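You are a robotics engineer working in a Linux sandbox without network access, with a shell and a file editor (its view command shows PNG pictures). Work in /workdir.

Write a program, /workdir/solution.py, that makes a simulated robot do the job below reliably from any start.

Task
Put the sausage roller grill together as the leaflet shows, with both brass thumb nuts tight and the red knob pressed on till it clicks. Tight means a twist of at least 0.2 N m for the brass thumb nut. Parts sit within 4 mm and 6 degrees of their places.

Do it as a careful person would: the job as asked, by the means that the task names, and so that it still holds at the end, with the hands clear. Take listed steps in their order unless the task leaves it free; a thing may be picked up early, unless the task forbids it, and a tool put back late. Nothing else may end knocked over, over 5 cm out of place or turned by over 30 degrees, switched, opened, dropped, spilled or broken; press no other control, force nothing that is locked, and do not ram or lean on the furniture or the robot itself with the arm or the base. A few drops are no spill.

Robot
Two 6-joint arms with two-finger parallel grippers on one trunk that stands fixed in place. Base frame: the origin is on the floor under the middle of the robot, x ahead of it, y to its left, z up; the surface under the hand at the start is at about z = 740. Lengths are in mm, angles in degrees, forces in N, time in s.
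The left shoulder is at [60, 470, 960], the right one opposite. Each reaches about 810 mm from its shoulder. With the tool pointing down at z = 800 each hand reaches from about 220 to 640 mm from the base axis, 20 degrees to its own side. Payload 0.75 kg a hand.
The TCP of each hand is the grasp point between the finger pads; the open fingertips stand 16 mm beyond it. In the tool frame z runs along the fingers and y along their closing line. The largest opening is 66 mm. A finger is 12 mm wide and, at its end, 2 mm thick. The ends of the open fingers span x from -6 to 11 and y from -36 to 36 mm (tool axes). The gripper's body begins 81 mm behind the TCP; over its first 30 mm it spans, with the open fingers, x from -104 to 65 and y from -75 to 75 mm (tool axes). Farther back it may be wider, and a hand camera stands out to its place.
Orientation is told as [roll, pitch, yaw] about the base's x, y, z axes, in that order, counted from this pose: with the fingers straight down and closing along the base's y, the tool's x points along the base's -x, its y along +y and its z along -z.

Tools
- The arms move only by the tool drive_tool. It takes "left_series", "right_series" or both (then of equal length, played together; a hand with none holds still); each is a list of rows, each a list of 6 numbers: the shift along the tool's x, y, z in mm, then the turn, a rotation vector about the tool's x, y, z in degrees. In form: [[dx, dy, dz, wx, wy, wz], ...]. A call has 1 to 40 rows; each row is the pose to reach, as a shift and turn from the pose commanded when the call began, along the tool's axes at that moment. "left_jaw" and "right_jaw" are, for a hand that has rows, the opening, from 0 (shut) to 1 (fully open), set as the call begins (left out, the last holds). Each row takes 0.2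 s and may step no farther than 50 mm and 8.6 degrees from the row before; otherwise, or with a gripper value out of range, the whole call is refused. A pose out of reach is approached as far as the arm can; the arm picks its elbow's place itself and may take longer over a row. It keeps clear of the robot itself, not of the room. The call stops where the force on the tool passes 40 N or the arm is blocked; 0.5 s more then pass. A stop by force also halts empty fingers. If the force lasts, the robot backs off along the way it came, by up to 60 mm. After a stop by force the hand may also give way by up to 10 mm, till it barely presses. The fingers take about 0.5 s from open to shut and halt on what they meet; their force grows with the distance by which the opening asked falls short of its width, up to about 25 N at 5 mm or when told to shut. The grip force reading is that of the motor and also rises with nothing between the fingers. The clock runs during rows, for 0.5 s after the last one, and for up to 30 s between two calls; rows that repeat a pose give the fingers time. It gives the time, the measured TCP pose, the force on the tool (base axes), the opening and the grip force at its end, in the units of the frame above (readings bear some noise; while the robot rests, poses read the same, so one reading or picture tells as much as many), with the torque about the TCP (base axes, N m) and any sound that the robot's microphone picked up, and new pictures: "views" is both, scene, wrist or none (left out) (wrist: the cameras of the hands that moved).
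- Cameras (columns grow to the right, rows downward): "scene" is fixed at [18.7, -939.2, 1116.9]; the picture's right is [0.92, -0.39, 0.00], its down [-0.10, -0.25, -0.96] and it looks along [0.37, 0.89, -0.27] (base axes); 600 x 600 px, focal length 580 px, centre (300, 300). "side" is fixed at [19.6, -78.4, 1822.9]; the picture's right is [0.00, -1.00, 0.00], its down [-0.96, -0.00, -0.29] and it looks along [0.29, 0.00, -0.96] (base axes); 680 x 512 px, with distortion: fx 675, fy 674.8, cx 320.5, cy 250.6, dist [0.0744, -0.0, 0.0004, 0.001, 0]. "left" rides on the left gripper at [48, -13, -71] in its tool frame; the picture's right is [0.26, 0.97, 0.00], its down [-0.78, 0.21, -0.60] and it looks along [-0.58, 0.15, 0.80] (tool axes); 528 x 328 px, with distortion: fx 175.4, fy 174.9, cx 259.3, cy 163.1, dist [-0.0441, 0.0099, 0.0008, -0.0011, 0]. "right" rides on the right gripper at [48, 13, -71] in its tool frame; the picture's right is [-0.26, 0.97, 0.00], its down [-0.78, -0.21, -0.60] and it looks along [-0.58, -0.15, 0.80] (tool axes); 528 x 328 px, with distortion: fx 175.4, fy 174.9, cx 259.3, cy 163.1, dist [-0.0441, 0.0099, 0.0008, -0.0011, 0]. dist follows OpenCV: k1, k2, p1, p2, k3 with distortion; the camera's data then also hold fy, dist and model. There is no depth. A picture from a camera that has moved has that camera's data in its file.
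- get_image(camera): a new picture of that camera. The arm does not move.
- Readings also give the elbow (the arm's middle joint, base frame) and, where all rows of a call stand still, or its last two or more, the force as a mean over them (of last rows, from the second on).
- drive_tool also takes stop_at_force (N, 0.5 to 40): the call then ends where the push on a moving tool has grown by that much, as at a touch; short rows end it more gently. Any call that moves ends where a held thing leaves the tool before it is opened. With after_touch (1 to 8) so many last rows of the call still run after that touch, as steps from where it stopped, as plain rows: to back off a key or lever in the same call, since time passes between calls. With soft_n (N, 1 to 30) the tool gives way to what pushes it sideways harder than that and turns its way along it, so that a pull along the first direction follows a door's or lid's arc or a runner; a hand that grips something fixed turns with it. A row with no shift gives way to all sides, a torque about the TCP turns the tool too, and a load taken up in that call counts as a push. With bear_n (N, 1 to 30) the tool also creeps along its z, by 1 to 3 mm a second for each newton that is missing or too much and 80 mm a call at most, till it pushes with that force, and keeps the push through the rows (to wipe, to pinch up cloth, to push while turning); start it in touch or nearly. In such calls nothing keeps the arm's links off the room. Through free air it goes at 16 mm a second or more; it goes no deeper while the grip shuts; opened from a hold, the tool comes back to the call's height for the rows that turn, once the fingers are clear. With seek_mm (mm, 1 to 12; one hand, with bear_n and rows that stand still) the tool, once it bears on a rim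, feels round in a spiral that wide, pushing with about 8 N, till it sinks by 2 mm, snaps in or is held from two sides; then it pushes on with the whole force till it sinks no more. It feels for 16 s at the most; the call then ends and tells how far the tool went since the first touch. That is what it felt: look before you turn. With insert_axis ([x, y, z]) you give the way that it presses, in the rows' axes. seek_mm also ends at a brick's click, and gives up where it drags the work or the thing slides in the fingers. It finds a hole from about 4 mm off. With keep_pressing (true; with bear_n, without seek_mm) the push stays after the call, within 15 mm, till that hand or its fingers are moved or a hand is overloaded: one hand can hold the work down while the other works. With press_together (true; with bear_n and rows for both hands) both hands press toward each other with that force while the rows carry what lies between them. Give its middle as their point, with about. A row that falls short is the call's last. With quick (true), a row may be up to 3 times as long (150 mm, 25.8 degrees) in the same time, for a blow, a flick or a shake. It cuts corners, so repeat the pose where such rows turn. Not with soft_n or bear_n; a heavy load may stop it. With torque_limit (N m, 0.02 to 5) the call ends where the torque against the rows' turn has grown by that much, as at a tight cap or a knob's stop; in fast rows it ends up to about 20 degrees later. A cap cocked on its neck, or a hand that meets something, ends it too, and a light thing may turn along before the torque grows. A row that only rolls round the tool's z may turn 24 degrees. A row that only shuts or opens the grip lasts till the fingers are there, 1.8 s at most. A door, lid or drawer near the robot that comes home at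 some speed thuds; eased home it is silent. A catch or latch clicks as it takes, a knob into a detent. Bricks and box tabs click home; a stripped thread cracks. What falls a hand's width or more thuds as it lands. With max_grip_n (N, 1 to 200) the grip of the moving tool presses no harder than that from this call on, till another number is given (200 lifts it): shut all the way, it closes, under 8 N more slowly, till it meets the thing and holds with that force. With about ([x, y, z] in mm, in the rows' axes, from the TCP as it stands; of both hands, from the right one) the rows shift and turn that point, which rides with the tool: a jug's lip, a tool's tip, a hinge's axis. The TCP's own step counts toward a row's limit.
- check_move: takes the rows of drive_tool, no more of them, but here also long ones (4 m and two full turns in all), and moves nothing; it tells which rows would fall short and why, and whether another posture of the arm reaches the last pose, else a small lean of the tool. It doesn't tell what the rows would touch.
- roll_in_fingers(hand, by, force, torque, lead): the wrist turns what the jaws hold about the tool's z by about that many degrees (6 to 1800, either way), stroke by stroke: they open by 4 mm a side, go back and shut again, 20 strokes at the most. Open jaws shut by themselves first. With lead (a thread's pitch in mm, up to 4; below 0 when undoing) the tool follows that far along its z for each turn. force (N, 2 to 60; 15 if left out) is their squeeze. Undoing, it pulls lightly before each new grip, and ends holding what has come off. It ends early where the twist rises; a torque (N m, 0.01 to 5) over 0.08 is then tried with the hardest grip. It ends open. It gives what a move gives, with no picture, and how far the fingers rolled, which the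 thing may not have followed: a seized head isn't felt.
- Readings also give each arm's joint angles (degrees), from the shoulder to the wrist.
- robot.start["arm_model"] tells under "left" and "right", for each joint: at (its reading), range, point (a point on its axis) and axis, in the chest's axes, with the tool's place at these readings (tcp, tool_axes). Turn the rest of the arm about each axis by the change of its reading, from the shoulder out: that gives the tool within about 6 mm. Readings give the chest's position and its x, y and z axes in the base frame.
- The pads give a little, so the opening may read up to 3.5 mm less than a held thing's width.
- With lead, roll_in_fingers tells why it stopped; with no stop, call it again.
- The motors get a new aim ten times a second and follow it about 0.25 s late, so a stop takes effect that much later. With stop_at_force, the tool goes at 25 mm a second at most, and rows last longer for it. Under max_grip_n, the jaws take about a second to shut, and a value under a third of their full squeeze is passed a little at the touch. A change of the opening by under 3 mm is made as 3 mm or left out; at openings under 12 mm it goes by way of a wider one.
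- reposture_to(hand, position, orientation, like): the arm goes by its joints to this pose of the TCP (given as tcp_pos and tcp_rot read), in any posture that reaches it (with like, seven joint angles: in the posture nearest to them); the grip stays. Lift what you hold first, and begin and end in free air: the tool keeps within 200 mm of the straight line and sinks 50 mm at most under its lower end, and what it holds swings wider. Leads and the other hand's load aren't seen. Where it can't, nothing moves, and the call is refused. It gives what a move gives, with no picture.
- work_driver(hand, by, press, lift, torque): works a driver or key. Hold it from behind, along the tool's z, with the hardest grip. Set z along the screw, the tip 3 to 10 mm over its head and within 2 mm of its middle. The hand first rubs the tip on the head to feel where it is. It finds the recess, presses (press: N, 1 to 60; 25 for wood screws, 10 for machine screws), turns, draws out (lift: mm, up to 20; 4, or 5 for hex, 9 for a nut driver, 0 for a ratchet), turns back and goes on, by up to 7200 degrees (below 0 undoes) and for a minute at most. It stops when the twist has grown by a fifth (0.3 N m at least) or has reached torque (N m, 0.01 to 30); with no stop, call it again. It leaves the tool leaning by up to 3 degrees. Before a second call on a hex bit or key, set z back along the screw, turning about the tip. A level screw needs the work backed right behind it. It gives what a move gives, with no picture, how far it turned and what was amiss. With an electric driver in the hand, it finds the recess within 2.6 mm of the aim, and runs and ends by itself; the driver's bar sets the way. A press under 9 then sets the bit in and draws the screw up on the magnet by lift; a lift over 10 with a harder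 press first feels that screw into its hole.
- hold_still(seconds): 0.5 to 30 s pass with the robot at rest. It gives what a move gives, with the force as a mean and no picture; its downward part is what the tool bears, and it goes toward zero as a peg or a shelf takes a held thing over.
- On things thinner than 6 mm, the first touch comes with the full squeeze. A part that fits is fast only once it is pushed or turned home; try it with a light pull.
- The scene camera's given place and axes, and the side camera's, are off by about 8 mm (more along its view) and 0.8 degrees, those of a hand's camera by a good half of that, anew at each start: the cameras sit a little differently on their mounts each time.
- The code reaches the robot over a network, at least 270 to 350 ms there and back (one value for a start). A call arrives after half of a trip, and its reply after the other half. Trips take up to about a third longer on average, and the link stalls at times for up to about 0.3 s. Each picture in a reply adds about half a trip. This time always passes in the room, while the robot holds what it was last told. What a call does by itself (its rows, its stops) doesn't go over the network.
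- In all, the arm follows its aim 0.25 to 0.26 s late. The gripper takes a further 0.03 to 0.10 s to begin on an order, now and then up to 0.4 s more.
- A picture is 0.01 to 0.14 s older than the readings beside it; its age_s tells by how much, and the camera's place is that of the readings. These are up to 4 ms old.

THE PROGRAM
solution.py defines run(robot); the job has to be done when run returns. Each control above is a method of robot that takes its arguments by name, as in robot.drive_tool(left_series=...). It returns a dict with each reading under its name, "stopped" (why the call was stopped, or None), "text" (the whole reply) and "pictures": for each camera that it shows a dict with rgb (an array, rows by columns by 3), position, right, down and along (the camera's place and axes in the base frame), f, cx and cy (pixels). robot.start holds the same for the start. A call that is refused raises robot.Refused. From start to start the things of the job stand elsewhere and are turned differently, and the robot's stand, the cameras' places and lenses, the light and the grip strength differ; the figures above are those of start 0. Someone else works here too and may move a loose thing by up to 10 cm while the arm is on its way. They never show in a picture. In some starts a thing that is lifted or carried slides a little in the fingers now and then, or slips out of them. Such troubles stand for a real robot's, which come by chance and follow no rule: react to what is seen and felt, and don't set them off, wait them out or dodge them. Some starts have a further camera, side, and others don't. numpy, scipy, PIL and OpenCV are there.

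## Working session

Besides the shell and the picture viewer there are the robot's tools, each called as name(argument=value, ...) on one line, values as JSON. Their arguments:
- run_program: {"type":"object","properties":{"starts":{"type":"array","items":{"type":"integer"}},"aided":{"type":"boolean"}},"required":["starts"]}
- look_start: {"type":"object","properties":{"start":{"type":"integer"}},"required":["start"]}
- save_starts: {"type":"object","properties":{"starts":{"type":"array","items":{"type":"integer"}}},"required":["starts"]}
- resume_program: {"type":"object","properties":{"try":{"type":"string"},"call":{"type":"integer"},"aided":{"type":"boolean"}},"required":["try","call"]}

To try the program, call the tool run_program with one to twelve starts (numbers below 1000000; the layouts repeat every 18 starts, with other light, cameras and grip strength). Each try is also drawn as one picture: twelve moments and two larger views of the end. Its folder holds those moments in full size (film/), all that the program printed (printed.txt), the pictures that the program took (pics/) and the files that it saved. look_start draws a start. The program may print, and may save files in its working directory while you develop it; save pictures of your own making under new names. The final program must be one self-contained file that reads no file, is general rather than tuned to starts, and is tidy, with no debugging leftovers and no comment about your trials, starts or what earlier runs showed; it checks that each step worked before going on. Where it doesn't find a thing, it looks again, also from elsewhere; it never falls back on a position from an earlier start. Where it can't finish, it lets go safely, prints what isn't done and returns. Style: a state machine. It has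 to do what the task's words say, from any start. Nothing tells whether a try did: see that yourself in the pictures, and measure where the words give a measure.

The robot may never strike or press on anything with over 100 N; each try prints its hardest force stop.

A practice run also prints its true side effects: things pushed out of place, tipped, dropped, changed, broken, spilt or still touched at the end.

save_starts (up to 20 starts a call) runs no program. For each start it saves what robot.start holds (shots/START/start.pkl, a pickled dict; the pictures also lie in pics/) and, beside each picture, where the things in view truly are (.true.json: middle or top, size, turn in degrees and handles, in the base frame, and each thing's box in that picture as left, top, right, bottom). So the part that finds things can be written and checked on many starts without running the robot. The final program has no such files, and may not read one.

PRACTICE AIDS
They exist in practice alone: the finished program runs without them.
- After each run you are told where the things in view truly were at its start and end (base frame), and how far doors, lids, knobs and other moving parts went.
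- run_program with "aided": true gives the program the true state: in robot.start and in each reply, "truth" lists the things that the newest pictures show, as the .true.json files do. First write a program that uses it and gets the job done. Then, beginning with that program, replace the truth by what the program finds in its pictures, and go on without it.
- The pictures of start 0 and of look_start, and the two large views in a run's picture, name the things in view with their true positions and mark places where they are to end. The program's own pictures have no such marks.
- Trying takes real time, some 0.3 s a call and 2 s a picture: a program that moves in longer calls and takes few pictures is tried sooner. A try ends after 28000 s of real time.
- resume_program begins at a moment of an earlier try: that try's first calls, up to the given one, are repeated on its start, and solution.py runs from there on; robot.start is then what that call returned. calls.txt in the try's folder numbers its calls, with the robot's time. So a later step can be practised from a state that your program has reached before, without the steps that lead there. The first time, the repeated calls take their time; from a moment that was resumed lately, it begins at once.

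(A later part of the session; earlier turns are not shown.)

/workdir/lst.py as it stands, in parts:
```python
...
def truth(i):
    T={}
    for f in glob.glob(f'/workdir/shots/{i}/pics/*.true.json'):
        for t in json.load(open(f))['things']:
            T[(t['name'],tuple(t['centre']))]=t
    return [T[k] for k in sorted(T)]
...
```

```bash
cd /workdir; cat src/f_world.py src/g_cell.py
```

```text
# ---------------------------------------------------------------- what is known of the world

JOINT_DOUBT = [1.2, 0.8, 0.8, 3.5, 2.5, 3.0]
BASE_DOUBT = [4.0, 4.0, 2.5, 0.5, 0.5, 0.3]
SLACK_DOUBT = np.array([0.7, 0.7, 0.6, 0.25, 0.25, 0.15])
MOUNT_DOUBT = [3.0, 3.0, 3.0, 0.3, 0.3, 0.3]
CHART_ORIGIN, CHART_CELLS, CELL = np.array([160.0, -720.0]), (160, 350), 4.0
# For each kind: the inset of its probes and the yaws to try them at.
SEARCH = {"board": (14, range(-90, 90, 2)), "body": (6, range(-90, 90, 6)), "pan": (4, range(-180, 180, 4)),
          "cradle": (4, range(-90, 90, 3)), "roller": (3, range(-90, 90, 4)), "bar": (3, range(-90, 90, 3)),
          "nut": (3, (0,)), "knob": (3, (0,))}
# The ways of lying, as yaw and roll, that the probes cannot tell apart.
ALIKE = {"body": [(yaw, 0) for yaw in range(0, 360, 15)], "bar": [(0, 0), (0, 90)],
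         "nut": [(0, 0), (0, 180), *itertools.product(range(0, 360, 30), (56, 90))],
         "knob": [(0, 0), *itertools.product(range(0, 180, 30), (90,))]}


def resting(shift, yaw):
    """The doubt about a thing that lies flat."""
    return np.array([shift, shift, 0.3, 0.15, 0.15, yaw])


def carried(basis, start, end):
    """A twist about the point start, told about the point end."""
    return np.r_[basis[:3] + np.cross(basis[3:].T * RAD, end - start).T, basis[3:]]


def probes(kind):
    """Spots on a part's top just inside its outline, and spots just outside it: x, y, z, material, sign."""
    things = [(SHAPES["roller"], seat) for seat in SEATS] if kind == "cradle" else [(SHAPES[kind], np.eye(4))]
    inset, eye = SEARCH[kind][0], 1e5 * Z
    half = np.abs(SHAPES[kind].points[:, :2]).max(0) + inset + 12
    grid = np.stack(np.meshgrid(*(np.arange(-h, h, 2.0) for h in half), [0], indexing="ij"), -1)[:, :, 0]
    depth, material, _ = (a.reshape(grid.shape[:2]) for a in cast_all(things, eye, unit(grid.reshape(-1, 3) - eye)))
    height, main = np.maximum(1e5 - depth, -20), np.bincount(material[material > 0]).argmax()
    inward, outward = (2 * cv2.distanceTransform(m.astype(np.uint8), cv2.DIST_L2, 3) for m in (material > 0, material == 0))
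    groups = [(np.abs(inward - inset - 2) <= 2) & (material == main), (inward >= inset) & (material != main)]
    groups = [np.c_[grid[g][:, :2], height[g], material[g], np.ones(g.sum())] for g in groups]
    ring, nearby = np.abs(outward - inset - 3) <= 2, cv2.dilate(height, np.ones((inset + 7, inset + 7)))
    groups.append(np.c_[grid[ring][:, :2], nearby[ring], np.tile([main, -1], (ring.sum(), 1))])
    shuffle = np.random.default_rng(0).permutation
    return np.concatenate([shuffle(group)[:count] for group, count in zip(groups, (60, 16, 60))])


class Thing:
    """A part, whose pose is kept in the frame of whatever holds it: an arm, another part or the room."""

    def __init__(self, kind, slot):
        self.kind, self.shape, self.slot = kind, SHAPES[kind], slot
        self.local, self.holder, self.known = np.eye(4), None, False
        self.agreement, self.seen = 0.0, 0

    @property
    def pose(self):
        return self.local if self.holder is None else self.holder.pose @ self.local

    @property
    def position(self):
        return self.pose[:3, 3]


class World:
    """A Kalman filter over the arms' errors and the parts' poses, fed with edges in the hands' pictures."""

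    def __init__(self, arms, kinds):
        self.arms = arms
        for index, arm in enumerate(arms):
            arm.slot = 24 * index
        self.things = [Thing(kind, 24 * len(arms) + 6 * index) for index, kind in enumerate(kinds)]
        doubts = np.r_[np.tile(np.r_[JOINT_DOUBT, BASE_DOUBT, SLACK_DOUBT, MOUNT_DOUBT], len(arms)), np.ones(6 * len(kinds))]
        self.covariance = np.diag(doubts ** 2)
        self.probes = {kind: probes(kind) for kind in set(kinds)}

    def all(self, kind):
        return [thing for thing in self.things if thing.kind == kind]

    def known(self):
        return [thing for thing in self.things if thing.known]

    def basis(self, item):
        """The twist of a part or a tool, about its origin, for each number of the state."""
        basis = np.zeros((6, len(self.covariance)))
        if isinstance(item, Arm):
            pose, rates = forward(item.base, item.joints + item.offsets)
            basis[:, item.slot:item.slot + 18] = np.c_[rates, carried(np.eye(6), item.base[:3, 3], pose[:3, 3]), np.eye(6)]
        elif item is not None:
            holder = np.eye(4) if item.holder is None else item.holder.pose
            basis = carried(self.basis(item.holder), holder[:3, 3], item.position)
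            basis[:, item.slot:item.slot + 6] = np.kron(np.eye(2), holder[:3, :3])
        return basis

    def correct(self, step):
        for arm in self.arms:
            offsets, base, slack, mount = step[arm.slot:arm.slot + 24].reshape(4, 6)
            arm.offsets, arm.slack = arm.offsets + offsets, arm.slack + slack
            arm.base, arm.mount = nudged(arm.base, base), nudged(arm.mount, mount)
        for thing in self.things:
            thing.local = nudged(thing.local, step[thing.slot:thing.slot + 6])

    def snapshot(self):
        return self.covariance.copy(), [(item, dict(vars(item))) for item in (*self.arms, *self.things)]

    def restore(self, snapshot):
        self.covariance = snapshot[0].copy()
        for item, values in snapshot[1]:
            vars(item).update(values)

    def put(self, thing, pose, doubt, holder=None):
        """Starts afresh with a part's pose, given in the frame of its holder."""
        span = slice(thing.slot, thing.slot + 6)
        self.covariance[span], self.covariance[:, span] = 0, 0
        thing.local, thing.holder, thing.known = pose, holder, True
        self.loosen(thing, doubt)

    def loosen(self, thing, doubt):
        """Allows for a part having moved, along the axes of its holder."""
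        span = slice(thing.slot, thing.slot + 6)
        self.covariance[span, span] += np.diag(np.square(doubt))

    def attach(self, thing, holder):
        """From now on the part moves with another holder."""
        pose, outer = thing.pose, np.eye(4) if holder is None else holder.pose
        relative = self.basis(thing) - carried(self.basis(holder), outer[:3, 3], pose[:3, 3])
        change = np.eye(len(self.covariance))
        change[thing.slot:thing.slot + 6] = np.kron(np.eye(2), outer[:3, :3].T) @ relative
        self.covariance = change @ self.covariance @ change.T
        thing.local, thing.holder = inverse(outer) @ pose, holder

    def age(self, arm):
        """What the joint offsets do not explain fades as the arm moves on."""
        moved = difference(arm.reading, arm.seen_from)
        keep = 0.9 * np.exp(-norm(moved[:3]) / 200 - norm(moved[3:]) / 120)
        span = slice(arm.slot + 12, arm.slot + 18)
        self.covariance[span] *= keep
        self.covariance[:, span] *= keep
        self.covariance[span, span] += np.diag(SLACK_DOUBT ** 2 * (1 - keep ** 2))
        arm.slack, arm.seen_from = arm.slack * keep, arm.reading

    def scenery(self):
        """Shape, pose and owner of all that may be in view."""
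        return ([(thing.shape, thing.pose, thing) for thing in self.known()]
                + [(shape, pose, arm) for arm in self.arms for shape, pose in arm.outfit()])

    def edges(self, arm, group):
        """The edges of some parts or fingers in the arm's picture, and how they shift with the state."""
        scene = [entry for entry in self.scenery() if entry[0] is not HAND or entry[2] is not arm]
        wanted = [i for i, (shape, _, owner) in enumerate(scene) if owner in group and shape is not HAND]
        edges = Edges(arm.picture, arm.camera, [entry[:2] for entry in scene], wanted)
        eye = carried(self.basis(arm), arm.pose[:3, 3], arm.camera[:3, 3])
        eye[:, arm.slot + 18:arm.slot + 24] = np.kron(np.eye(2), arm.pose[:3, :3])
        rates = -edges.jacobian(arm.camera[:3, 3]) @ eye
        for index in np.unique(edges.owner):
            owner, rows = scene[index][2], edges.owner == index
            rates[rows] += edges.jacobian(owner.pose[:3, 3])[rows] @ self.basis(owner)
        edges.owners = np.array([entry[2] for entry in scene], object)[edges.owner]
        return edges, rates

    def match(self, arm, group, needed=0.3):
        """Fits a group to the arm's picture. Gives the fit's merit, or None and changes nothing."""
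        before = self.snapshot()
        values, vectors = np.linalg.eigh(self.covariance)
        root = vectors * np.sqrt(np.maximum(values, 1e-10))
        moved, reach = np.zeros(len(root)), None
        for thing in group:
            thing.seen, thing.agreement = 0, 0.0
        while True:
            edges, rates = self.edges(arm, group)
            if len(rates) < 8:
                self.restore(before)
                return None
            rates = rates @ root
            first = reach is None
            reach = np.clip(2.5 * np.percentile(np.linalg.norm(rates, axis=1), 85) + 2, 4, 36) if first else max(4, reach / 3)
            strength, ways = np.linalg.eigh(rates.T @ rates / len(rates))
            ways = ways[:, strength > min(strength[-1] / 2, (0.4 if reach > 4 else 0.02) ** 2)]
            edges.search(arm.picture, reach)
            step, gained = edges.solve(rates @ ways, -moved @ ways, np.eye(ways.shape[1]), np.geomspace(reach / 3.5, 0.8, 8),
                                       starts=int(min(120, reach ** 2 / 4)) if first and reach > 4 else 1)
            moved += ways @ step
            self.correct(root @ ways @ step)
            if reach <= 4:
                break
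        worth = np.where(edges.telling, 1.0, 0.25)
        report = [(item, worth[edges.owners == item].sum(), (worth * edges.weight)[edges.owners == item].sum()) for item in group]
        fits = (worth @ edges.weight) / worth.sum() >= needed
        if fits:
            spread = root @ ways
            self.covariance -= spread @ (np.eye(len(gained)) - np.linalg.inv(np.eye(len(gained)) + gained)) @ spread.T
        else:
            self.restore(before)
        for item, seen, agreed in report:
            item.seen, item.agreement = seen, agreed / max(seen, 1e-6)
        self.last_edges = edges
        return worth @ (edges.weight - 0.4) - moved @ moved if fits else None

    def observe(self, arm, doubtful=(), needed=0.3):
        """Works in the arm's newest picture: first the parts at rest, then one by one those in doubt."""
        self.age(arm)
        if not any(thing.holder is arm for thing in self.things):
            self.match(arm, [arm])
        settled = [thing for thing in self.known() if thing not in doubtful]
        if settled:
            self.match(arm, settled)
        for thing in doubtful:
            self.match(arm, [thing], needed)

    def candidates(self, arm, thing, count):
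        """The places where the colours in the arm's picture suit a part best, as (x, y, yaw)."""
        picture, camera = arm.picture, arm.camera
        height, yaws = BOARD_TOP + ROLLER_RADIUS * (thing.kind == "roller"), SEARCH[thing.kind][1]
        coarse = np.stack(np.meshgrid(np.arange(2, picture.width, 4), np.arange(2, picture.height, 4)), -1)
        scene = [(shape, pose) for shape, pose, owner in self.scenery() if owner is not thing and shape is not HAND]
        behind = cast_all(scene, camera[:3, 3], picture.rays(coarse.reshape(-1, 2)) @ camera[:3, :3].T)[1]

        @functools.cache
        def votes(material):
            telling = (behind == BLUE) | ((behind == NOTHING) & (material != STEEL))
            telling = cv2.resize(telling.reshape(coarse.shape[:2]).astype(np.float32), (picture.width, picture.height))
            return np.where(picture.looks_like(material), telling, -telling)

        cells = CHART_ORIGIN + CELL * np.indices(CHART_CELLS).reshape(2, -1).T
        pad = int(np.linalg.norm(self.probes[thing.kind][:, :2], axis=1).max() / CELL) + 2

        @functools.cache
        def chart(material, z):
            local = apply(inverse(camera), np.c_[cells, np.full(len(cells), z)])
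            pixels = picture.project(local)
            layer = picture.read(votes(material), pixels.reshape(*CHART_CELLS, 2))
            return np.pad(layer * (picture.shows(pixels) & (local[:, 2] > 0)).reshape(CHART_CELLS), pad)

        @functools.cache
        def evidence(material, z, sign):
            return chart(material, z) if sign > 0 else -np.minimum(chart(material, z), chart(material, BOARD_TOP))

        probes, scores = self.probes[thing.kind], np.zeros((len(yaws), *CHART_CELLS), np.float32)
        for score, yaw in zip(scores, yaws):
            corners = np.rint(probes[:, :3] @ turn(yaw * Z).T / CELL).astype(int) + pad
            for (i, j, _), (_, _, z, material, sign) in zip(corners, probes):
                layer = evidence(int(material), height + 6 * round(z / 6), sign)
                score += layer[i:i + CHART_CELLS[0], j:j + CHART_CELLS[1]] / len(probes)
        best, found = scores.max(0), []
        board = self.all("board")[0]
        if board.known:
            beyond = np.abs(apply(inverse(board.pose), np.c_[cells, 0 * cells[:, 0]])[:, :2]) - BOARD_HALF
            best[beyond.max(1).reshape(CHART_CELLS) > (0 if thing.kind in ("body", "cradle") else 120)] = -1
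        for _ in range(count):
            i, j = np.unravel_index(cv2.blur(best, (3, 3)).argmax(), CHART_CELLS)
            found.append((float(best[i, j]), *(CHART_ORIGIN + CELL * np.array([i, j])), yaws[scores[:, i, j].argmax()]))
            best[max(i - 5, 0):i + 6, max(j - 5, 0):j + 6] = -1
        return found

    def lying(self, kind, x, y, rotation):
        """The pose of a part that lies on the board or the table with its middle over a spot."""
        shape, board = SHAPES[kind], self.all("board")[0]
        if kind in ("board", "body", "pan", "cradle"):
            return frame((x, y, BOARD_TOP), rotation)
        on_board = (np.abs(apply(inverse(board.pose), (x, y, 0))[:2]) < BOARD_HALF).all()
        middle = rotation @ (shape.low + shape.high) / 2
        height = (BOARD_TOP if on_board else TABLE_TOP) - (shape.skin @ rotation[2]).min()
        return frame((x - middle[0], y - middle[1], height), rotation)

    def choose(self, arm, thing, guesses, needed):
        """Tries several (pose, doubt) pairs for a part, and keeps the one that fits the arm's picture best."""
        thing.known = False
        before, best = self.snapshot(), (-np.inf, None)
        others = [(other.shape, other.pose) for other in self.known() if other.kind != "board"]
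        for pose, doubt in guesses:
            self.put(thing, pose, doubt)
            merit = self.match(arm, [thing], needed)
            if merit is not None and merit > best[0] and gap_between([(thing.shape, thing.pose)], others) > -2.5:
                best = merit, self.snapshot()
            self.restore(before)
        self.restore(best[1] or before)
        return thing.known

    def guesses(self, kind, x, y, yaw):
        for extra, roll in ALIKE.get(kind, [(0, 0)]):
            doubt = resting(20, 6) if kind in ("board", "body") else resting(3 + SEARCH[kind][0], 3)
            if kind in ("nut", "knob") and roll % 180:
                doubt[2:] = 1, 3, 3, 12
            yield self.lying(kind, x, y, turn((yaw + extra) * Z) @ turn(roll * X)), doubt

    def find(self, arm, thing):
        """Looks for a part anywhere in the arm's picture."""
        thing.known = False
        found = self.candidates(arm, thing, 3)
        least, needed = 0.3 if thing.kind in ("board", "body") else 0.45, 0.47 if thing.kind in ("body", "cradle") else 0.56
        spots = [spot for score, *spot in found if score > max(least, found[0][0] - 0.15)]
        return self.choose(arm, thing, [guess for spot in spots for guess in self.guesses(thing.kind, *spot)], needed)


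# ---------------------------------------------------------------- looking and travelling

KINDS = ["board", "body", "cradle", "pan", "bar", "bar", "knob", "nut", "nut"] + ["roller"] * 5
TRAVEL_FLOOR = BOARD_TOP + 165
SIGHT = unit([-0.19, 0, 1])
VIEW_SPOTS = [(-20, 0), (-20, 280), (-50, -330), (-140, -110), (90, -380), (-140, 140), (-150, -440), (100, -140), (100, 140),
              (-150, 420), (30, -530), (100, 420)]


class Trouble(Exception):
    """A step did not work out."""


class Cell:
    """Both arms in the world that they know."""

    def __init__(self, robot):
        self.left, self.right = self.arms = Arm(robot, "left"), Arm(robot, "right")
        self.left.partner, self.right.partner = self.right, self.left
        self.world, self.looker = World(self.arms, KINDS), None
        self.board, self.cradle, self.body = (self.world.all(kind)[0] for kind in ("board", "cradle", "body"))

    def load(self, arm):
        return next((thing for thing in self.world.things if thing.holder is arm), None)

    def clearance(self, arm, pose, opening, ignore=()):
        """The least gap that the hand would leave to the things around it."""
        others = [(thing.shape, thing.pose) for thing in self.world.known() if thing not in ignore and thing.holder is not arm]
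        return gap_between(arm.outfit(pose, opening), others + [(ROOM, self.board.pose)] * self.board.known)

    def travel(self, arm, pose, alone=False, **options):
        """Goes up, over everything on the board, and down to a pose."""
        def raised(pose):
            load = [(thing.shape, pose @ thing.local) for thing in self.world.things if thing.holder is arm]
            lowest = min(apply(place, shape.skin)[:, 2].min() for shape, place in arm.outfit(pose) + load)
            return shifted(pose, max(0.0, TRAVEL_FLOOR - lowest) * Z)

        if not alone and norm((arm.partner.pose - pose)[:2, 3]) < 340:
            self.park(arm.partner)
        way = [arm.begin()]
        for goal, straight in ((raised(arm.pose), True), (raised(pose), False), (pose, True)):
            if norm(difference(goal, arm.placed(way[-1]))) > 0.5:
                way += arm.route(way[-1], goal, straight)
        if not arm.follow(way[1:], **options):
            raise Trouble(f"the {arm.name} arm was stopped on its way")

    def park(self, arm):
        pose = frame((330, 420 * arm.side, 1040), pointing(-15 * arm.side))
        if norm((arm.pose - pose)[:3, 3]) > 40:
            self.travel(arm, pose, alone=True)

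    def viewpoint(self, arm, target, distance):
        """A pose, as steep as may be, from which a target shows clear of the fingers."""
        away = target - arm.shoulder[:3, 3]
        ways = sorted(itertools.product(range(-4, 57, 4), (1, 0.85, 0.7)), key=lambda way: way[0] - 100 * way[1])
        for tilt, share in ways:
            rotation = pointing(-15 * arm.side, tilt, np.arctan2(away[1], away[0]) / RAD)
            pose = frame(target - rotation @ (share * distance * SIGHT + arm.mount[:3, 3]), rotation)
            if arm.margin(pose) > 8 and self.clearance(arm, pose, OPEN) > 15:
                return pose
        return None

    def look(self, arm, *doubtful, needed=0.3):
        """Takes a picture, and tells whether the doubtful parts were seen in it."""
        arm.picture, self.looker = Picture(arm.robot.get_image(camera=arm.name)["pictures"][arm.name]), arm
        self.world.observe(arm, doubtful, needed)
        return all(thing.agreement > needed for thing in doubtful)

    def view(self, target, distance, *doubtful):
        """Looks at a place from above with the hand that is nearer, and tells whether it could."""
        for arm in sorted(self.arms, key=lambda arm: norm(arm.shoulder[:3, 3] - target) + 30 * arm.side):
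            pose = None if self.load(arm) else self.viewpoint(arm, target, distance)
            if pose is not None:
                self.travel(arm, pose, jaw=OPEN)
                return self.look(arm, *doubtful)
        return False

    def find_board(self):
        """Has each hand in turn look over the whole board, which shows how its arm is set."""
        for arm in (self.right, self.left):
            for x, y, tilt in itertools.product((260, 320), (170, 280, 60), (6, 13)):
                self.travel(arm, frame((x, y * arm.side, 1100), pointing(-15 * arm.side, tilt)), jaw=OPEN)
                if self.look(arm, self.board, needed=0.58) if self.board.known else self.look(arm) and self.spot(self.board):
                    break
            else:
                raise Trouble("the board was not found")

    def spot(self, thing):
        """Looks for a part in the newest picture, and for a large one again from right above it."""
        found = self.world.find(self.looker, thing)
        if found and thing in (self.body, self.cradle):
            thing.known = False
            found = self.view(thing.position + 20 * Z, 360) and self.world.find(self.looker, thing)
        return found

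    def locate(self, thing):
        """Looks for a part all over the board, beginning where it was last."""
        spots = [apply(self.board.pose, (x, y, 0)) for x, y in VIEW_SPOTS]
        if thing.local[:3, 3].any():
            last = np.r_[thing.position[:2], BOARD_TOP]
            spots = [last] + sorted(spots, key=lambda spot: norm(spot - last))
        thing.known, thing.local, thing.holder = False, thing.pose, None
        if thing is not self.body and self.spot(thing):
            return
        for distance, spot in itertools.product((370, 260), spots):
            if self.view(spot, distance) and self.spot(thing):
                return
        raise Trouble(f"the {thing.kind} was not found")

    def survey(self):
        self.find_board()
        self.locate(self.cradle)
        for roller, seat in zip(self.world.all("roller"), SEATS):
            self.world.put(roller, seat, (0.5, 2, 0.3, 0.3, 0.3, 0.5), self.cradle)
        for thing in self.world.things:
            if not thing.known:
                self.locate(thing)
```

```bash
cd /workdir; cat src/h_plan.py src/i_handling.py solution.py dev/env.py dev/t7.py lst.py
```

```text
# ---------------------------------------------------------------- choosing grips

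Grip = collections.namedtuple("Grip", "pose width cost")
Stance = collections.namedtuple("Stance", "cost arm grip place")
STANDOFF = 45.0


def grips_at(kind, point, closing, width, depth, leans, cost=0.0, pad=PAD_MIDDLE, signs=(1, -1)):
    """Grips from above on a point of a part, leaning about the closing line, with the tips a depth below it."""
    for lean, sign in itertools.product(leans, signs):
        approach = turn(lean * closing) @ -Z
        rotation = np.c_[np.cross(sign * closing, approach), sign * closing, approach]
        beyond = min(depth, (depth - 5 * abs(np.sin(lean * RAD))) / max(np.cos(lean * RAD), 0.1))
        pose = frame(point - rotation @ (pad, 0, FINGERTIP - beyond), rotation)
        if gap_between([(HAND, pose)], [(SHAPES[kind], np.eye(4))]) > 5:
            yield Grip(pose, width, cost)


def spins(axis, step):
    return [frame(rotation=turn(angle * axis)) for angle in range(0, 360, step)]


GRIPS = {"pan": list(grips_at("pan", np.array([-104.7, 0, 11]), X, 26.1, 7, range(-40, 41, 5))),
         "roller": [grip for s in (0, -10, 10, -20, 20) for grip in
                    grips_at("roller", s * Y, X, 25, 7, range(-40, 41, 10), (s / 14) ** 2, signs=(1,))],
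         "bar": [grip for s in (0, -25, 25, -50, 50) for grip in
                 grips_at("bar", np.array([s, 0, 7]), Y, 15.4, 5.5, range(-40, 41, 10), (s / 45) ** 2, signs=(1,))],
         "nut": list(grips_at("nut", 11.5 * Z, Y, 26, 7.5, range(-130, 131, 5), pad=0, signs=(1,))),
         "knob": list(grips_at("knob", 15 * Z, Y, 35, 8, range(-130, 131, 5), pad=1, signs=(1,)))}
SYMMETRIES = {"pan": [np.eye(4)], "bar": spins(Z, 180), "nut": spins(Z, 15), "knob": spins(Z, 15),
              "roller": [flip @ spin for flip in spins(Z, 180) for spin in spins(Y, 10)]}


def effort(arm, *poses, steepest=62):
    """How awkward the first pose is for an arm; infinite where it cannot take them all."""
    tilt = angle_between(poses[0][:3, 2], -Z)
    if tilt > steepest or norm(apply(poses[0], -HAND_LENGTH * Z) - arm.shoulder[:3, 3]) > UPPER_ARM + FOREARM + 10:
        return np.inf
    joints = np.array([arm.solve(pose) for pose in poses])
    margins = np.minimum(joints - JOINT_RANGE[:, 0], JOINT_RANGE[:, 1] - joints).min(0)
    if margins.min() < 4 or np.ptp(joints, axis=0).max() > 50:
        return np.inf
    return (tilt / 22) ** 2 + (np.maximum(0, 20 - margins) ** 2).sum() / 100 + abs(joints[0, 5]) / 400


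class Planner:
    """Finds the grips, and the changes of grip, that take a part from where it is to its place."""

    def __init__(self, cell):
        self.cell = cell

    def stance(self, arm, thing, grip, pose, lift, spare):
        """The best way for an arm to have a grip on a part at a pose, with room to lift it and to come and go."""
        ranked = []
        for symmetry in SYMMETRIES[thing.kind]:
            tool = pose @ symmetry @ grip.pose
            ranked.append((effort(arm, tool, shifted(tool, lift * Z), tool @ frame(-STANDOFF * Z)), pose @ symmetry))
        best = Stance(np.inf, arm, grip, None)
        for cost, place in sorted(ranked, key=lambda entry: entry[0]):
            if cost >= best.cost:
                break
            tool = place @ grip.pose
            gap = self.cell.clearance(arm, tool, grip.width + spare, [thing])
            if gap > -0.5 and cost + max(0, 5 - gap) ** 2 / 12 < best.cost:
                if all(self.cell.clearance(arm, way, grip.width + spare, [thing]) > min(gap, 3) - 1
                       for way in (tool @ frame(-10 * Z), tool @ frame(-28 * Z), shifted(tool, lift / 2 * Z))):
                    best = Stance(cost + max(0, 5 - gap) ** 2 / 12, arm, grip, place)
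        return best

    def stances(self, thing, pose, lift, spare):
        found = [self.stance(arm, thing, grip, pose, lift, spare) for arm in self.cell.arms for grip in GRIPS[thing.kind]]
        return [stance for stance in found if stance.place is not None]

    def meeting(self, thing, giver, taker):
        """Poses of the part as each hand holds it, for passing it from one to the other in the air."""
        give, take = giver.grip, taker.grip
        apart = []
        for symmetry in SYMMETRIES[thing.kind]:
            other = symmetry @ take.pose
            if norm(apply(give.pose, 9 * Z) - apply(other, 9 * Z)) > 24 and give.pose[:3, 2] @ other[:3, 2] > -0.5:
                gap = gap_between(giver.arm.outfit(give.pose, give.width + 14), taker.arm.outfit(other, take.width + 24))
                if gap > 7:
                    apart.append((max(0, 14 - gap) / 5, symmetry))
        best = (np.inf, None, None)
        rolls = range(-60, 61, 15) if thing.kind == "roller" else (0,)
        for x, yaw, roll in itertools.product((340, 400), range(0, 360, 20), rolls if apart else ()):
            place = frame((x, 0, TRAVEL_FLOOR + 30), turn(yaw * Z) @ turn(roll * Y))
            first = effort(giver.arm, place @ give.pose, place @ give.pose @ frame(-80 * Z), steepest=75)
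            for cost, symmetry in apart if first < best[0] else ():
                tool = place @ symmetry @ take.pose
                if tool[1, 2] * taker.arm.side < (place @ give.pose)[1, 2] * taker.arm.side - 0.4:
                    cost += first + effort(taker.arm, tool, tool @ frame(-80 * Z), steepest=75)
                    best = min(best, (cost, place, place @ symmetry), key=lambda entry: entry[0])
        return best[1:]

    def free_spots(self, thing, arms):
        """Upright poses on the board, clear of everything, those nearest to some arms first."""
        board = self.cell.board
        others = [(other.shape, other.pose) for other in self.cell.world.known() if other not in (thing, board)]
        spots = [board.pose @ frame((x, y, 0)) for x in range(-138, 140, 18) for y in range(-414, 415, 23)]
        spots.sort(key=lambda spot: max(norm(spot[:3, 3] - arm.shoulder[:3, 3]) for arm in arms) + 0.3 * norm(spot[:3, 3] - thing.position))
        return itertools.islice((spot for spot in spots if gap_between([(thing.shape, spot)], others) > 15), 0, 24, 2)

    def plan(self, thing, goal, lift, spare):
        """The stance for picking a part up, and the stances that follow it, in pairs that share a grip."""
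        picks, places = self.stances(thing, thing.pose, 30, 14), self.stances(thing, goal, lift, spare)
        upright = thing.kind not in ("nut", "knob") or thing.pose[2, 2] > 0.95

        def cost(pick, place):
            direct = pick.arm is place.arm and pick.grip is place.grip and upright
            return 0.5 * pick.cost + place.cost + place.grip.cost + (0 if direct else 3 + 0.7 * pick.grip.cost), direct

        stances = {}
        for (_, direct), pick, place in sorted(((cost(*pair), *pair) for pair in itertools.product(picks, places)), key=lambda e: e[0])[:400]:
            if direct:
                return [pick, place]
            if thing.kind in ("roller", "bar") and pick.arm is not place.arm:
                give, take = self.meeting(thing, pick, place)
                if give is not None:
                    return [pick, pick._replace(place=give), place._replace(place=take), place]
            elif thing.kind in ("nut", "knob"):
                for spot in self.free_spots(thing, (pick.arm, place.arm)):
                    pair = [self.stance(stance.arm, thing, stance.grip, spot, 30, 14) for stance in (pick, place)]
                    if all(stance.place is not None for stance in pair):
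                        return [pick, *pair, place]
        raise Trouble(f"no way was found to bring the {thing.kind} to its place")


# ---------------------------------------------------------------- picking up, passing on and putting down

IN_HAND = np.array([1.0, 0.3, 1.0, 0.7, 2.0, 0.7])


class Handler(Cell):
    """Takes parts up and brings them over their places."""

    def close_in(self, thing, stance):
        """From the standoff: brings the open fingers round a part and shuts them on it."""
        arm, grip = stance.arm, stance.grip
        arm.move(thing.pose @ grip.pose @ frame(-14 * Z), speed=0.5)
        self.look(arm)
        arm.move(thing.pose @ grip.pose, speed=0.15)
        arm.settle(thing.pose @ grip.pose, within=0.9, tries=3)
        tool = inverse(thing.pose) @ arm.pose
        arm.grip(0, rows=4)
        if not -4 < arm.opening - grip.width < 2.5:
            arm.grip(grip.width + 14)
            raise Trouble(f"the grip on the {thing.kind} missed")
        closing = grip.pose[:3, 1]
        tool = frame(tool[:3, 3] - closing * (closing @ (tool - grip.pose)[:3, 3]), swing(tool[:3, 1], closing) @ tool[:3, :3])
        self.world.put(thing, inverse(tool), IN_HAND, arm)

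    def pick(self, thing, stance):
        """Takes a part up. Gives False where it lies elsewhere by now."""
        arm, grip = stance.arm, stance.grip
        thing.local = thing.local @ inverse(thing.pose) @ stance.place
        self.travel(arm, stance.place @ grip.pose @ frame(-STANDOFF * Z), jaw=grip.width + 14)
        self.world.loosen(thing, resting(1.5, 1))
        if not self.look(arm, thing):
            self.locate(thing)
            return False
        self.close_in(thing, stance)
        arm.move(shifted(arm.pose, 30 * Z), speed=0.4)
        self.check_load(arm, thing)
        return True

    def check_load(self, arm, thing):
        self.world.loosen(thing, IN_HAND * [1, 0, 1, 0.5, 1, 0.5])
        self.look(arm, thing)

    def let_go(self, arm, thing, spare, holder=None):
        """Opens the fingers a little and draws them back."""
        arm.grip(arm.opening + spare)
        self.world.attach(thing, holder)
        arm.touching = False
        arm.move(arm.pose @ frame(-STANDOFF * Z), speed=0.5)

    def hand_over(self, thing, give, take):
        giver, taker = give.arm, take.arm
        held, wanted = give.place @ inverse(thing.local), take.place @ take.grip.pose
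        self.travel(taker, shifted(wanted @ frame(-80 * Z), 90 * taker.side * Y), alone=True, jaw=take.grip.width + 24)
        self.travel(giver, shifted(held, 70 * giver.side * Y), alone=True)
        giver.move(held)
        self.check_load(giver, thing)
        thing.local = thing.local @ inverse(give.place) @ take.place
        taker.move(thing.pose @ take.grip.pose @ frame(-80 * Z), thing.pose @ take.grip.pose @ frame(-STANDOFF * Z))
        if not self.look(taker, thing):
            raise Trouble(f"the {thing.kind} was not seen in the other hand")
        self.close_in(thing, take)
        giver.grip(give.grip.width + 16)
        giver.move(giver.pose @ frame(-70 * Z), shifted(giver.pose @ frame(-80 * Z), 90 * giver.side * Y))
        self.check_load(taker, thing)
        self.park(giver)

    def put_down(self, thing, stance):
        arm = stance.arm
        self.travel(arm, shifted(stance.place, 25 * Z) @ inverse(thing.local))
        self.check_load(arm, thing)
        arm.move(shifted(stance.place, -1 * Z) @ inverse(thing.local), speed=0.15)
        arm.settle(stance.place @ inverse(thing.local), within=1.0, tries=2)
        self.let_go(arm, thing, 12)
        self.world.put(thing, frame(np.r_[thing.position[:2], BOARD_TOP], stance.place[:3, :3]), resting(3, 2))
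        if not self.look(arm, thing):
            self.locate(thing)

    def fetch(self, thing, goal, lift, spare):
        """Gets a part into a hand that can bring it to a goal on the body, and gives that stance."""
        for _ in range(6):
            pick, *changes, place = Planner(self).plan(thing, self.body.pose @ goal, lift, spare)
            log('plan', thing.kind, [(s.arm.name[0], round(angle_between((s.place @ s.grip.pose)[:3, 2], -Z)), s.grip.pose[:3, 3].round().tolist()) for s in (pick, *changes, place)])
            if not self.pick(thing, pick):
                continue
            if changes and changes[0].place[2, 3] < TRAVEL_FLOOR:
                self.put_down(thing, changes[0])
                continue
            if changes:
                self.hand_over(thing, *changes)
            return place._replace(place=inverse(self.body.pose) @ place.place)
        raise Trouble(f"the {thing.kind} could not be fetched")

    def tool_for(self, thing, place, shift=(0, 0, 0)):
        """The pose of the tool that has the part in it at a place on the body, but for a shift."""
        return self.body.pose @ shifted(place, shift) @ inverse(thing.local)

    def miss(self, thing, place, point=(0, 0, 0)):
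        """How far a point of the part is from where it belongs, in the body's axes."""
        return apply(inverse(self.body.pose) @ thing.pose, point) - apply(place, point)

    def steer(self, thing, place, shift, point=(0, 0, 0), within=0.5):
        """Brings the held part to a pose over its place, by sight."""
        arm = thing.holder
        for _ in range(4):
            self.look(arm)
            miss = self.miss(thing, place, point) - shift
            log('  steer', miss.round(1), turn_vector(inverse(self.body.pose)@thing.pose@inverse(place)).round(1), f'{thing.agreement:.2f}/{thing.seen:.0f} {self.body.agreement:.2f}/{self.body.seen:.0f}')
            if norm(miss * [1, 1, 0.3]) < within:
                return
            arm.settle(self.tool_for(thing, place, shift), apply(thing.local, point), within)
import sys;sys.path.insert(0,'/workdir/dev')
from env import *
def run(robot):
    robot=Rec(robot)
    C=Handler(robot);L,R=C.arms;W=C.world;B=C.body
    C.survey();print('survey',R.reply['t'])
    def low(t,st,hs,pt=(0,0,0)):
        A=st.arm
        for h in hs:
            A.move(C.tool_for(t,st.place,(0,0,h)),speed=.12);a=C.miss(t,st.place,pt);C.check_load(A,t);print('  low',h,a.round(1),C.miss(t,st.place,pt).round(1),turn_vector(inverse(B.pose)@t.pose@inverse(st.place)).round(1),A.force.round())
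        snap(C,A,'low')
    def up(t,st,h):
        A=st.arm;C.travel(A,C.tool_for(t,st.place,(0,0,h)));C.check_load(A,t);print('local',difference(inverse(t.local),st.grip.pose).round(1),A.opening)
    def end(t,st,sp):
        A=st.arm;C.let_go(A,t,sp,B);W.loosen(t,(1,1,2,1,1,1));C.look(A,t);print('  end',C.miss(t,st.place).round(1),t.agreement,A.reply['t']);snap(C,A,'end')
    t=W.all('pan')[0];st=C.fetch(t,frame((-5,32.5,46)),70,6)
    up(t,st,92);C.steer(t,st.place,(0,0,68));low(t,st,(50,0));end(t,st,8)
    t=W.all('bar')[0];st=C.fetch(t,frame((0,-52.5,108)),32,8);pt=apply(inverse(st.place),(-90,-52.5,108))
    up(t,st,32);C.steer(t,st.place,(0,0,27),pt,.4);low(t,st,(17,0),pt);end(t,st,8)
    t=min(W.all('nut'),key=lambda n:n.position[1]);st=C.fetch(t,frame((-90,-52.5,118.5)),22,8)
    up(t,st,22);C.steer(t,st.place,(0,0,16),within=.4);low(t,st,(9,))
    for i in range(3):
        R.call('roll_in_fingers',hand='right',by=540,lead=1.5,torque=.3);print(R.reply['text'].split('left_tcp')[0],R.reply['text'].split('\n')[-1],(inverse(B.pose)@R.pose)[:3,3],R.opening)
    C.look(R);snap(C,R,'rolled');R.move(shifted(R.pose,50*Z))
    W.put(t,st.place,(1,1,5,1,1,1),B);C.look(R,t);print(C.miss(t,st.place));snap(C,R,'nut')
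    t=W.all('knob')[0];st=C.fetch(t,frame((-45.3,-95,61)),22,8)
    up(t,st,22);C.steer(t,st.place,(0,0,16),within=.4);low(t,st,(8,0))
    R.grip(0,bear_n=22);print(R.reply['text'].split('left_tcp')[0],R.reply['text'].split('\n')[-1]);end(t,st,8)
import sys,glob,pickle,time,os
sys.path[:0]=['/workdir','/workdir/dev']
from base0 import load,Rec,pose as read_pose,down
from zoom import zoom,sheet
for f in sorted(glob.glob('/workdir/src/[a-z]_*.py')): exec(compile(open(f).read(),f,'exec'))
np.set_printoptions(precision=2,suppress=True,linewidth=200)
def draw(pic,E,s=2,im=None):
    if im is None: im=cv2.resize(np.clip(pic.rgb,0,255).astype(np.uint8)[...,::-1],None,fx=s,fy=s,interpolation=cv2.INTER_CUBIC)
    if E is None: return im
    w=getattr(E,'weight',np.ones(len(E.pixels)))
    for p,n,ww,t in zip(E.pixels,E.normals,w,E.telling):
        q=(p+.5)*s-.5;d=np.array([-n[1],n[0]])*s*.8
        cv2.line(im,tuple(((q-d)*8).astype(int)),tuple(((q+d)*8).astype(int)),((0,255,0) if t else (255,255,0)) if ww>.4 else (0,0,255),1,cv2.LINE_AA,3)
    return im
def log(*a): print(*a,flush=True)
SHOTS=[]
def snap(C,A,tag='',s=1.0):
    W=C.world;E,_=W.edges(A,W.known());E.search(A.picture,4);E.weight=E.weigh(np.zeros(len(E.points)),1.)[0]
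    im=draw(A.picture,E,s);cv2.putText(im,tag,(4,int(320*s)),0,.5,(0,255,255));SHOTS.append(im)
    for i in range(0,len(SHOTS),9): sheet(SHOTS[i:i+9],f'sheet{i//9}.png',3)
class Done(Exception): pass
class Replay:
    """replays a log; raises Done at its end or at call `upto`"""
    Refused=type('Refused',(Exception,),{})
    def __init__(s,run,upto=10**9): s.L=load(glob.glob(f'/workdir/runs/{run}*/log.pkl')[0]);s.start=s.L[0][2];s.i=0;s.upto=upto
    def __getattr__(s,n):
        def f(**k):
            s.i+=1
            if s.i>=min(len(s.L),s.upto+1) or s.L[s.i][0]!=n: raise Done(f'{s.i} {n}')
            return s.L[s.i][2]
        return f
# offline planning on true layouts
from env import *
from lst import truth
def fake(s):
    class R: start=pickle.load(open(f'/workdir/shots/{s}/start.pkl','rb'))
    C=Cell(R);W=C.world;tr=truth(s);used=set()
    for t in W.things:
        c=[x for x in tr if {'roller':'steel'}.get(t.kind,t.kind) in x['name'] and id(x) not in used][0];used.add(id(c))
        P=flat(*c['centre'][:2],752,c['yaw']+90)
        if t.kind=='pan': P=P@frame(11.8*X)
        if t.kind=='roller': P=P@frame(21.5*Z)
        if t.kind=='nut' and c['tilt']: P=W.lying('nut',*c['centre'][:2],turn({2:-60,3:-90,7:0,16:-90}[s]*Z)@turn(c['tilt']*X))
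        W.put(t,P,np.ones(6))
    return C
def desc(st):
    T=st.place@st.grip.pose
    return f"{st.arm.name[0]}{angle_between(T[:3,2],-Z):.0f}"
if __name__=='__main__':
  for s in map(int,sys.argv[1:]):
    C=fake(s);W=C.world;P=Planner(C);B=C.body.pose;out=f'{s}:';t0=time.time()
    slots=sorted(SLOTS,key=lambda x:-x*np.sign(B[:2,0]@(1,.5)))
    jobs=[(W.all('pan')[0],(-1,32.5,46),70,6)]+[(r,(x,32.5,83.5),42,4) for r,x in zip(W.all('roller'),slots)]+[(b,(0,y,108),32,8) for b,y in zip(W.all('bar'),WALLS)]+[(b,(-90,y,118.5),22,8) for b,y in zip(W.all('nut'),WALLS)]+[(W.all('knob')[0],(-45.3,-95,61),22,8)]
    for t,g,lift,spare in jobs:
        try: out+=f' {t.kind[:2]}:'+'>'.join(map(desc,P.plan(t,B@frame(g),lift,spare)))
        except Trouble: out+=f' {t.kind[:2]}:NONE'
        W.put(t,B@frame(g),np.ones(6))
    print(out,round(time.time()-t0),flush=True)
import json,pickle,glob,sys
import numpy as np
def truth(i):
    T={}
    for f in glob.glob(f'/workdir/shots/{i}/pics/*.true.json'):
        for t in json.load(open(f))['things']:
            T[(t['name'],tuple(t['centre']))]=t
    return [T[k] for k in sorted(T)]
if __name__=='__main__':
  for i in map(int,sys.argv[1:]):
    d=pickle.load(open(f'/workdir/shots/{i}/start.pkl','rb'))
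    P=d['pictures']
    print('---',i,d['left_tcp_pos'],d['right_tcp_pos'],d['chest position'],P['scene']['position'],P['scene']['f'],P['scene']['rgb'].shape,P['left']['f'],P['left']['rgb'].shape,'side' in P and (P['side']['position'],P['side']['f']))
    for t in truth(i):
        if 'steel' in t['name'] or 'leaflet' in t['name']: continue
        print('   ',t['name'][-8:],[int(x) for x in t['centre']],int(t['yaw']),t['tilt'] or '',end=';')
    print([(t['centre'],t['yaw']) for t in truth(i) if 'steel' in t['name']][::4])
```

```bash
cd /workdir; ls runs/018*; cat runs/018*/printed.txt | cut -c1-400; tail -25 runs/018*/calls.txt | cut -c1-260; cat dev/base0.py; python3 -c "
from lst import truth
for t in truth(15): print(t)" | cut -c1-300
```

```text
calls.txt
film
film.png
log.pkl
pics
printed.txt
sheet0.png
solution.py
survey 44.9
plan pan [('r', 0, [-105.0, 3.0, 20.0]), ('r', 0, [-105.0, 3.0, 20.0])]
local [-0.1  0.4 -0.   0.6 -0.2  0. ] 26.5
  steer [-1.3  3.  28.5] [ 0.3 -0.8  0.2] 0.67/109 0.66/84
  steer [0.4 0.4 0.7] [0.  0.  0.3] 0.64/109 0.68/98
  steer [ 0.1  0.3 -0.1] [ 0.  -0.   0.3] 0.68/106 0.66/97
  low 50 [-0.3 -0.4 50.3] [-0.2 -0.3 50.4] [-0.3  0.3  0. ] [-0.  0.  2.]
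  low 0 [ 0.5 -0.4  2.2] [ 0.7 -0.4  1.7] [-0.3 -0.1 -0.1] [0. 0. 3.]
  end [ 1.   0.4 -0.2] 0.7719465796565723 83.8
plan bar [('r', 0, [3.0, 0.0, 18.0]), ('r', 0, [3.0, 0.0, 18.0])]
local [ 1.3  0.1  0.8  0.5 -0.4  0. ] 15.0
  steer [0.7 3.  8.7] [-0.7 -0.2 -0.4] 0.82/122 0.69/199
  steer [0.9 0.2 1. ] [-0.  -0.1  0.1] 0.81/125 0.69/196
  steer [-1.1  0.3 -1.9] [-0.5  0.4 -0.6] 0.81/129 0.70/202
  steer [-0.3 -0.3 -1.1] [-0.7  0.4  0.3] 0.80/130 0.70/209
  low 17 [ 0.4  0.4 17.2] [ 0.7  0.2 17.7] [-0.3 -0.  -0.2] [2. 1. 2.]
  low 0 [-0.4  0.5  1.5] [-0.2  0.3  1.8] [-0.6  0.2  0.1] [1. 1. 4.]
  end [-0.6  0.6  1.4] 0.7986275066261865 147.9
plan nut [('r', 30, [-8.0, 0.0, 16.0]), ('r', 60, [-8.0, 0.0, 16.0]), ('r', 0, [0.0, 0.0, 20.0]), ('r', 0, [0.0, 0.0, 20.0])]
plan nut [('r', 0, [0.0, 0.0, 20.0]), ('r', 0, [0.0, 0.0, 20.0])]
local [ 1.7  0.3 -0.1 -0.4  0.9 -0. ] 25.4
  steer [-3.5  3.9 10.4] [ 0.9 -0.9  0.7] 0.58/54 0.63/161
  steer [-1.5  0.4  0.4] [0.1 0.  0.5] 0.57/55 0.62/151
  steer [-0.   0.7  0.5] [ 0.5 -0.5 -0. ] 0.58/55 0.61/158
  steer [ 1.1  0.1 -0.1] [-0.1 -0.1  0.4] 0.59/55 0.61/156
  low 9 [ 0.9  1.4 11.6] [ 0.9  1.2 11.6] [ 0.7 -0.8 -0.2] [0. 0. 3.]
t: 332.9
 strokes: 5 [-91.26 -44.27 135.3 ] 66.0
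t: 369.6
 stopped: the arm has no room for the strokes [-87.4  -44.46 137.28] 23.4
t: 434.4
 strokes: 3 [-84.77 -48.46 117.84] 65.7
[-0.2  -0.35  4.17]
plan knob [('r', 0, [1.0, 0.0, 23.0]), ('r', 0, [1.0, 0.0, 23.0])]
local [ 0.8  0.2  0.6 -0.1  0.4  0. ] 34.1
  steer [0.1 2.1 6.4] [-0.4 -0.1  0.4] 0.78/64 0.65/274
  steer [0.1 0.6 1.2] [-0.2 -0.2  0.2] 0.78/64 0.64/274
  steer [-0.4 -0.2  0.1] [-0.2 -0.1  0.4] 0.78/64 0.63/276
  steer [-0.1  0.2 -0.3] [-0.1  0.   0.3] 0.78/64 0.65/272
  low 8 [-0.2 -0.3  9.6] [-0.  -0.4  9.7] [-0.  -0.1 -0.2] [1. 0. 3.]
  low 0 [ 0.6 -0.   1.8] [0.6 0.  1.7] [ 0.1 -0.1 -0.1] [0. 1. 5.]
t: 476.4
 heard: snap
  end [ 0.4  0.7 -2.2] 0.7933938481991402 479.4
147 449.0 s drive_tool
148 450.8 s drive_tool
149 452.3 s drive_tool
150 452.7 s get_image
151 458.6 s drive_tool
152 459.0 s get_image
153 459.6 s get_image
154 461.1 s drive_tool
155 462.4 s drive_tool
156 463.7 s drive_tool
157 464.0 s get_image
158 465.6 s drive_tool
159 466.0 s get_image
160 467.5 s drive_tool
161 468.8 s drive_tool
162 470.0 s drive_tool
163 470.4 s get_image
164 471.9 s drive_tool
165 472.3 s get_image
166 474.1 s drive_tool
167 474.5 s get_image
168 476.4 s drive_tool
169 477.9 s drive_tool
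170 479.4 s drive_tool
171 479.7 s get_image
import numpy as np, pickle, os, sys, time, cv2
from scipy.spatial.transform import Rotation as Rot
R0=np.diag([-1.,1,-1])
def mk(p,R):
    T=np.eye(4);T[:3,:3]=R;T[:3,3]=p;return T
def rpy(a): return Rot.from_euler('xyz',a,degrees=True).as_matrix()@R0
def pose(r,h): return mk(r[h+'_tcp_pos'],rpy(r[h+'_tcp_rot']))
def rv(v): return Rot.from_rotvec(v,degrees=True).as_matrix()
def torv(R): return Rot.from_matrix(R).as_rotvec(degrees=True)
def down(yaw=0,tilt=0,az=0):
    # tool leaning by tilt with tip pointing toward azimuth az
    a=np.radians(az)
    return rv(tilt*np.array([np.sin(a),-np.cos(a),0]))@rv([0,0,yaw])@R0
class Rec:
    def __init__(s,robot):
        s.r=robot;s.start=robot.start;s.Refused=robot.Refused;s.f=open('log.pkl','wb');pickle.dump(('start',{},robot.start),s.f)
    def __getattr__(s,n):
        def f(**k):
            r=getattr(s.r,n)(**k);pickle.dump((n,k,r),s.f);s.f.flush();return r
        return f
def load(p):
    out=[];f=open(p,'rb')
    while True:
        try: out.append(pickle.load(f))
        except EOFError: return out
class H:
    def __init__(s,robot,h):
        s.robot=robot;s.h=h;s.r=robot.start;s.cmd=pose(s.r,h)
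    def rep(s,T):
        a=Rot.from_matrix(T[:3,:3]@R0).as_euler('xyz',degrees=True)
        s.r=s.robot.reposture_to(hand=s.h,position=T[:3,3].tolist(),orientation=a.tolist());s.cmd=T.copy();return s.r
    def go(s,T,step=45,rstep=8,hold=0,**k):
        D=np.linalg.inv(s.cmd)@T;w=torv(D[:3,:3]);d=D[:3,3]
        n=int(max(1,np.ceil(np.linalg.norm(d)/step),np.ceil(np.linalg.norm(w)/rstep)))
        rows=[np.r_[d*i/n,w*i/n].tolist() for i in range(1,n+1)];rows+=[rows[-1]]*hold
        if 'jaw' in k: k[s.h+'_jaw']=k.pop('jaw')
        s.r=s.robot.drive_tool(**{s.h+'_series':rows},**k);s.cmd=T.copy();return s.r
    def show(s,tag=''):
        r=s.r;h=s.h
        print(tag,r['t'],r[h+'_tcp_pos'],r[h+'_tcp_rot'],'F',r[h+'_contact_force'],'w',r[h+'_gripper_width'],r[h+'_finger_force'],r['stopped'] or '')
    def pic(s): return s.robot.get_image(camera=s.h)['pictures'][s.h]
{'name': 'black keeper bar', 'centre': [500.0, -512.0, 757.0], 'size': [16.0, 200.0, 11.0], 'yaw': -90.0, 'tilt': 0, 'foot_top_z': [752.0, 763.0]}
{'name': 'black keeper bar', 'centre': [500.0, -462.0, 757.0], 'size': [16.0, 200.0, 11.0], 'yaw': -90.0, 'tilt': 0, 'foot_top_z': [752.0, 763.0]}
{'name': 'blue prep board', 'centre': [460.0, -110.0, 746.0], 'size': [880.0, 320.0, 12.0], 'yaw': -90.0, 'tilt': 0, 'foot_top_z': [740.0, 752.0], 'box': [-20, -9, 362, 210]}
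{'name': 'brass thumb nut', 'centre': [306.0, -206.0, 760.0], 'size': [27.0, 27.0, 16.0], 'yaw': -54.0, 'tilt': 0, 'foot_top_z': [752.0, 768.0], 'box': [24, -7, 54, 18]}
{'name': 'brass thumb nut', 'centre': [339.0, -498.0, 760.0], 'size': [27.0, 27.0, 16.0], 'yaw': -157.0, 'tilt': 0, 'foot_top_z': [752.0, 768.0]}
{'name': 'grease pan', 'centre': [498.0, -345.0, 762.0], 'size': [155.0, 214.0, 20.0], 'yaw': -90.0, 'tilt': 0, 'foot_top_z': [752.0, 772.0], 'box': [-17, 46, 28, 113]}
{'name': 'red heat knob', 'centre': [320.0, -426.0, 763.0], 'size': [36.0, 36.0, 22.0], 'yaw': -163.0, 'tilt': 0, 'foot_top_z': [752.0, 774.0]}
{'name': 'roller cradle', 'centre': [460.0, 165.0, 764.0], 'size': [180.0, 270.0, 25.0], 'yaw': -90.0, 'tilt': 0, 'foot_top_z': [752.0, 777.0], 'box': [207, 71, 324, 205]}
{'name': 'roller grill body', 'centre': [470.0, -111.0, 818.0], 'size': [247.0, 200.0, 132.0], 'yaw': -90.0, 'tilt': 0, 'foot_top_z': [752.0, 884.0], 'box': [-13, 46, 188, 208]}
{'name': 'steel roller', 'centre': [345.0, 165.0, 774.0], 'size': [188.0, 25.0, 25.0], 'yaw': -90.0, 'tilt': 11, 'foot_top_z': [759.0, 789.0], 'box': [219, 80, 322, 117]}
{'name': 'steel roller', 'centre': [403.0, 165.0, 774.0], 'size': [188.0, 25.0, 25.0], 'yaw': -90.0, 'tilt': 11, 'foot_top_z': [759.0, 789.0], 'box': [215, 113, 310, 144]}
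{'name': 'steel roller', 'centre': [461.0, 165.0, 774.0], 'size': [188.0, 25.0, 25.0], 'yaw': -90.0, 'tilt': 11, 'foot_top_z': [759.0, 789.0], 'box': [211, 140, 298, 167]}
{'name': 'steel roller', 'centre': [519.0, 165.0, 774.0], 'size': [188.0, 25.0, 25.0], 'yaw': -90.0, 'tilt': 11, 'foot_top_z': [759.0, 789.0], 'box': [208, 163, 290, 187]}
{'name': 'steel roller', 'centre': [577.0, 165.0, 774.0], 'size': [188.0, 25.0, 25.0], 'yaw': -90.0, 'tilt': 11, 'foot_top_z': [759.0, 789.0], 'box': [205, 182, 281, 205]}
```

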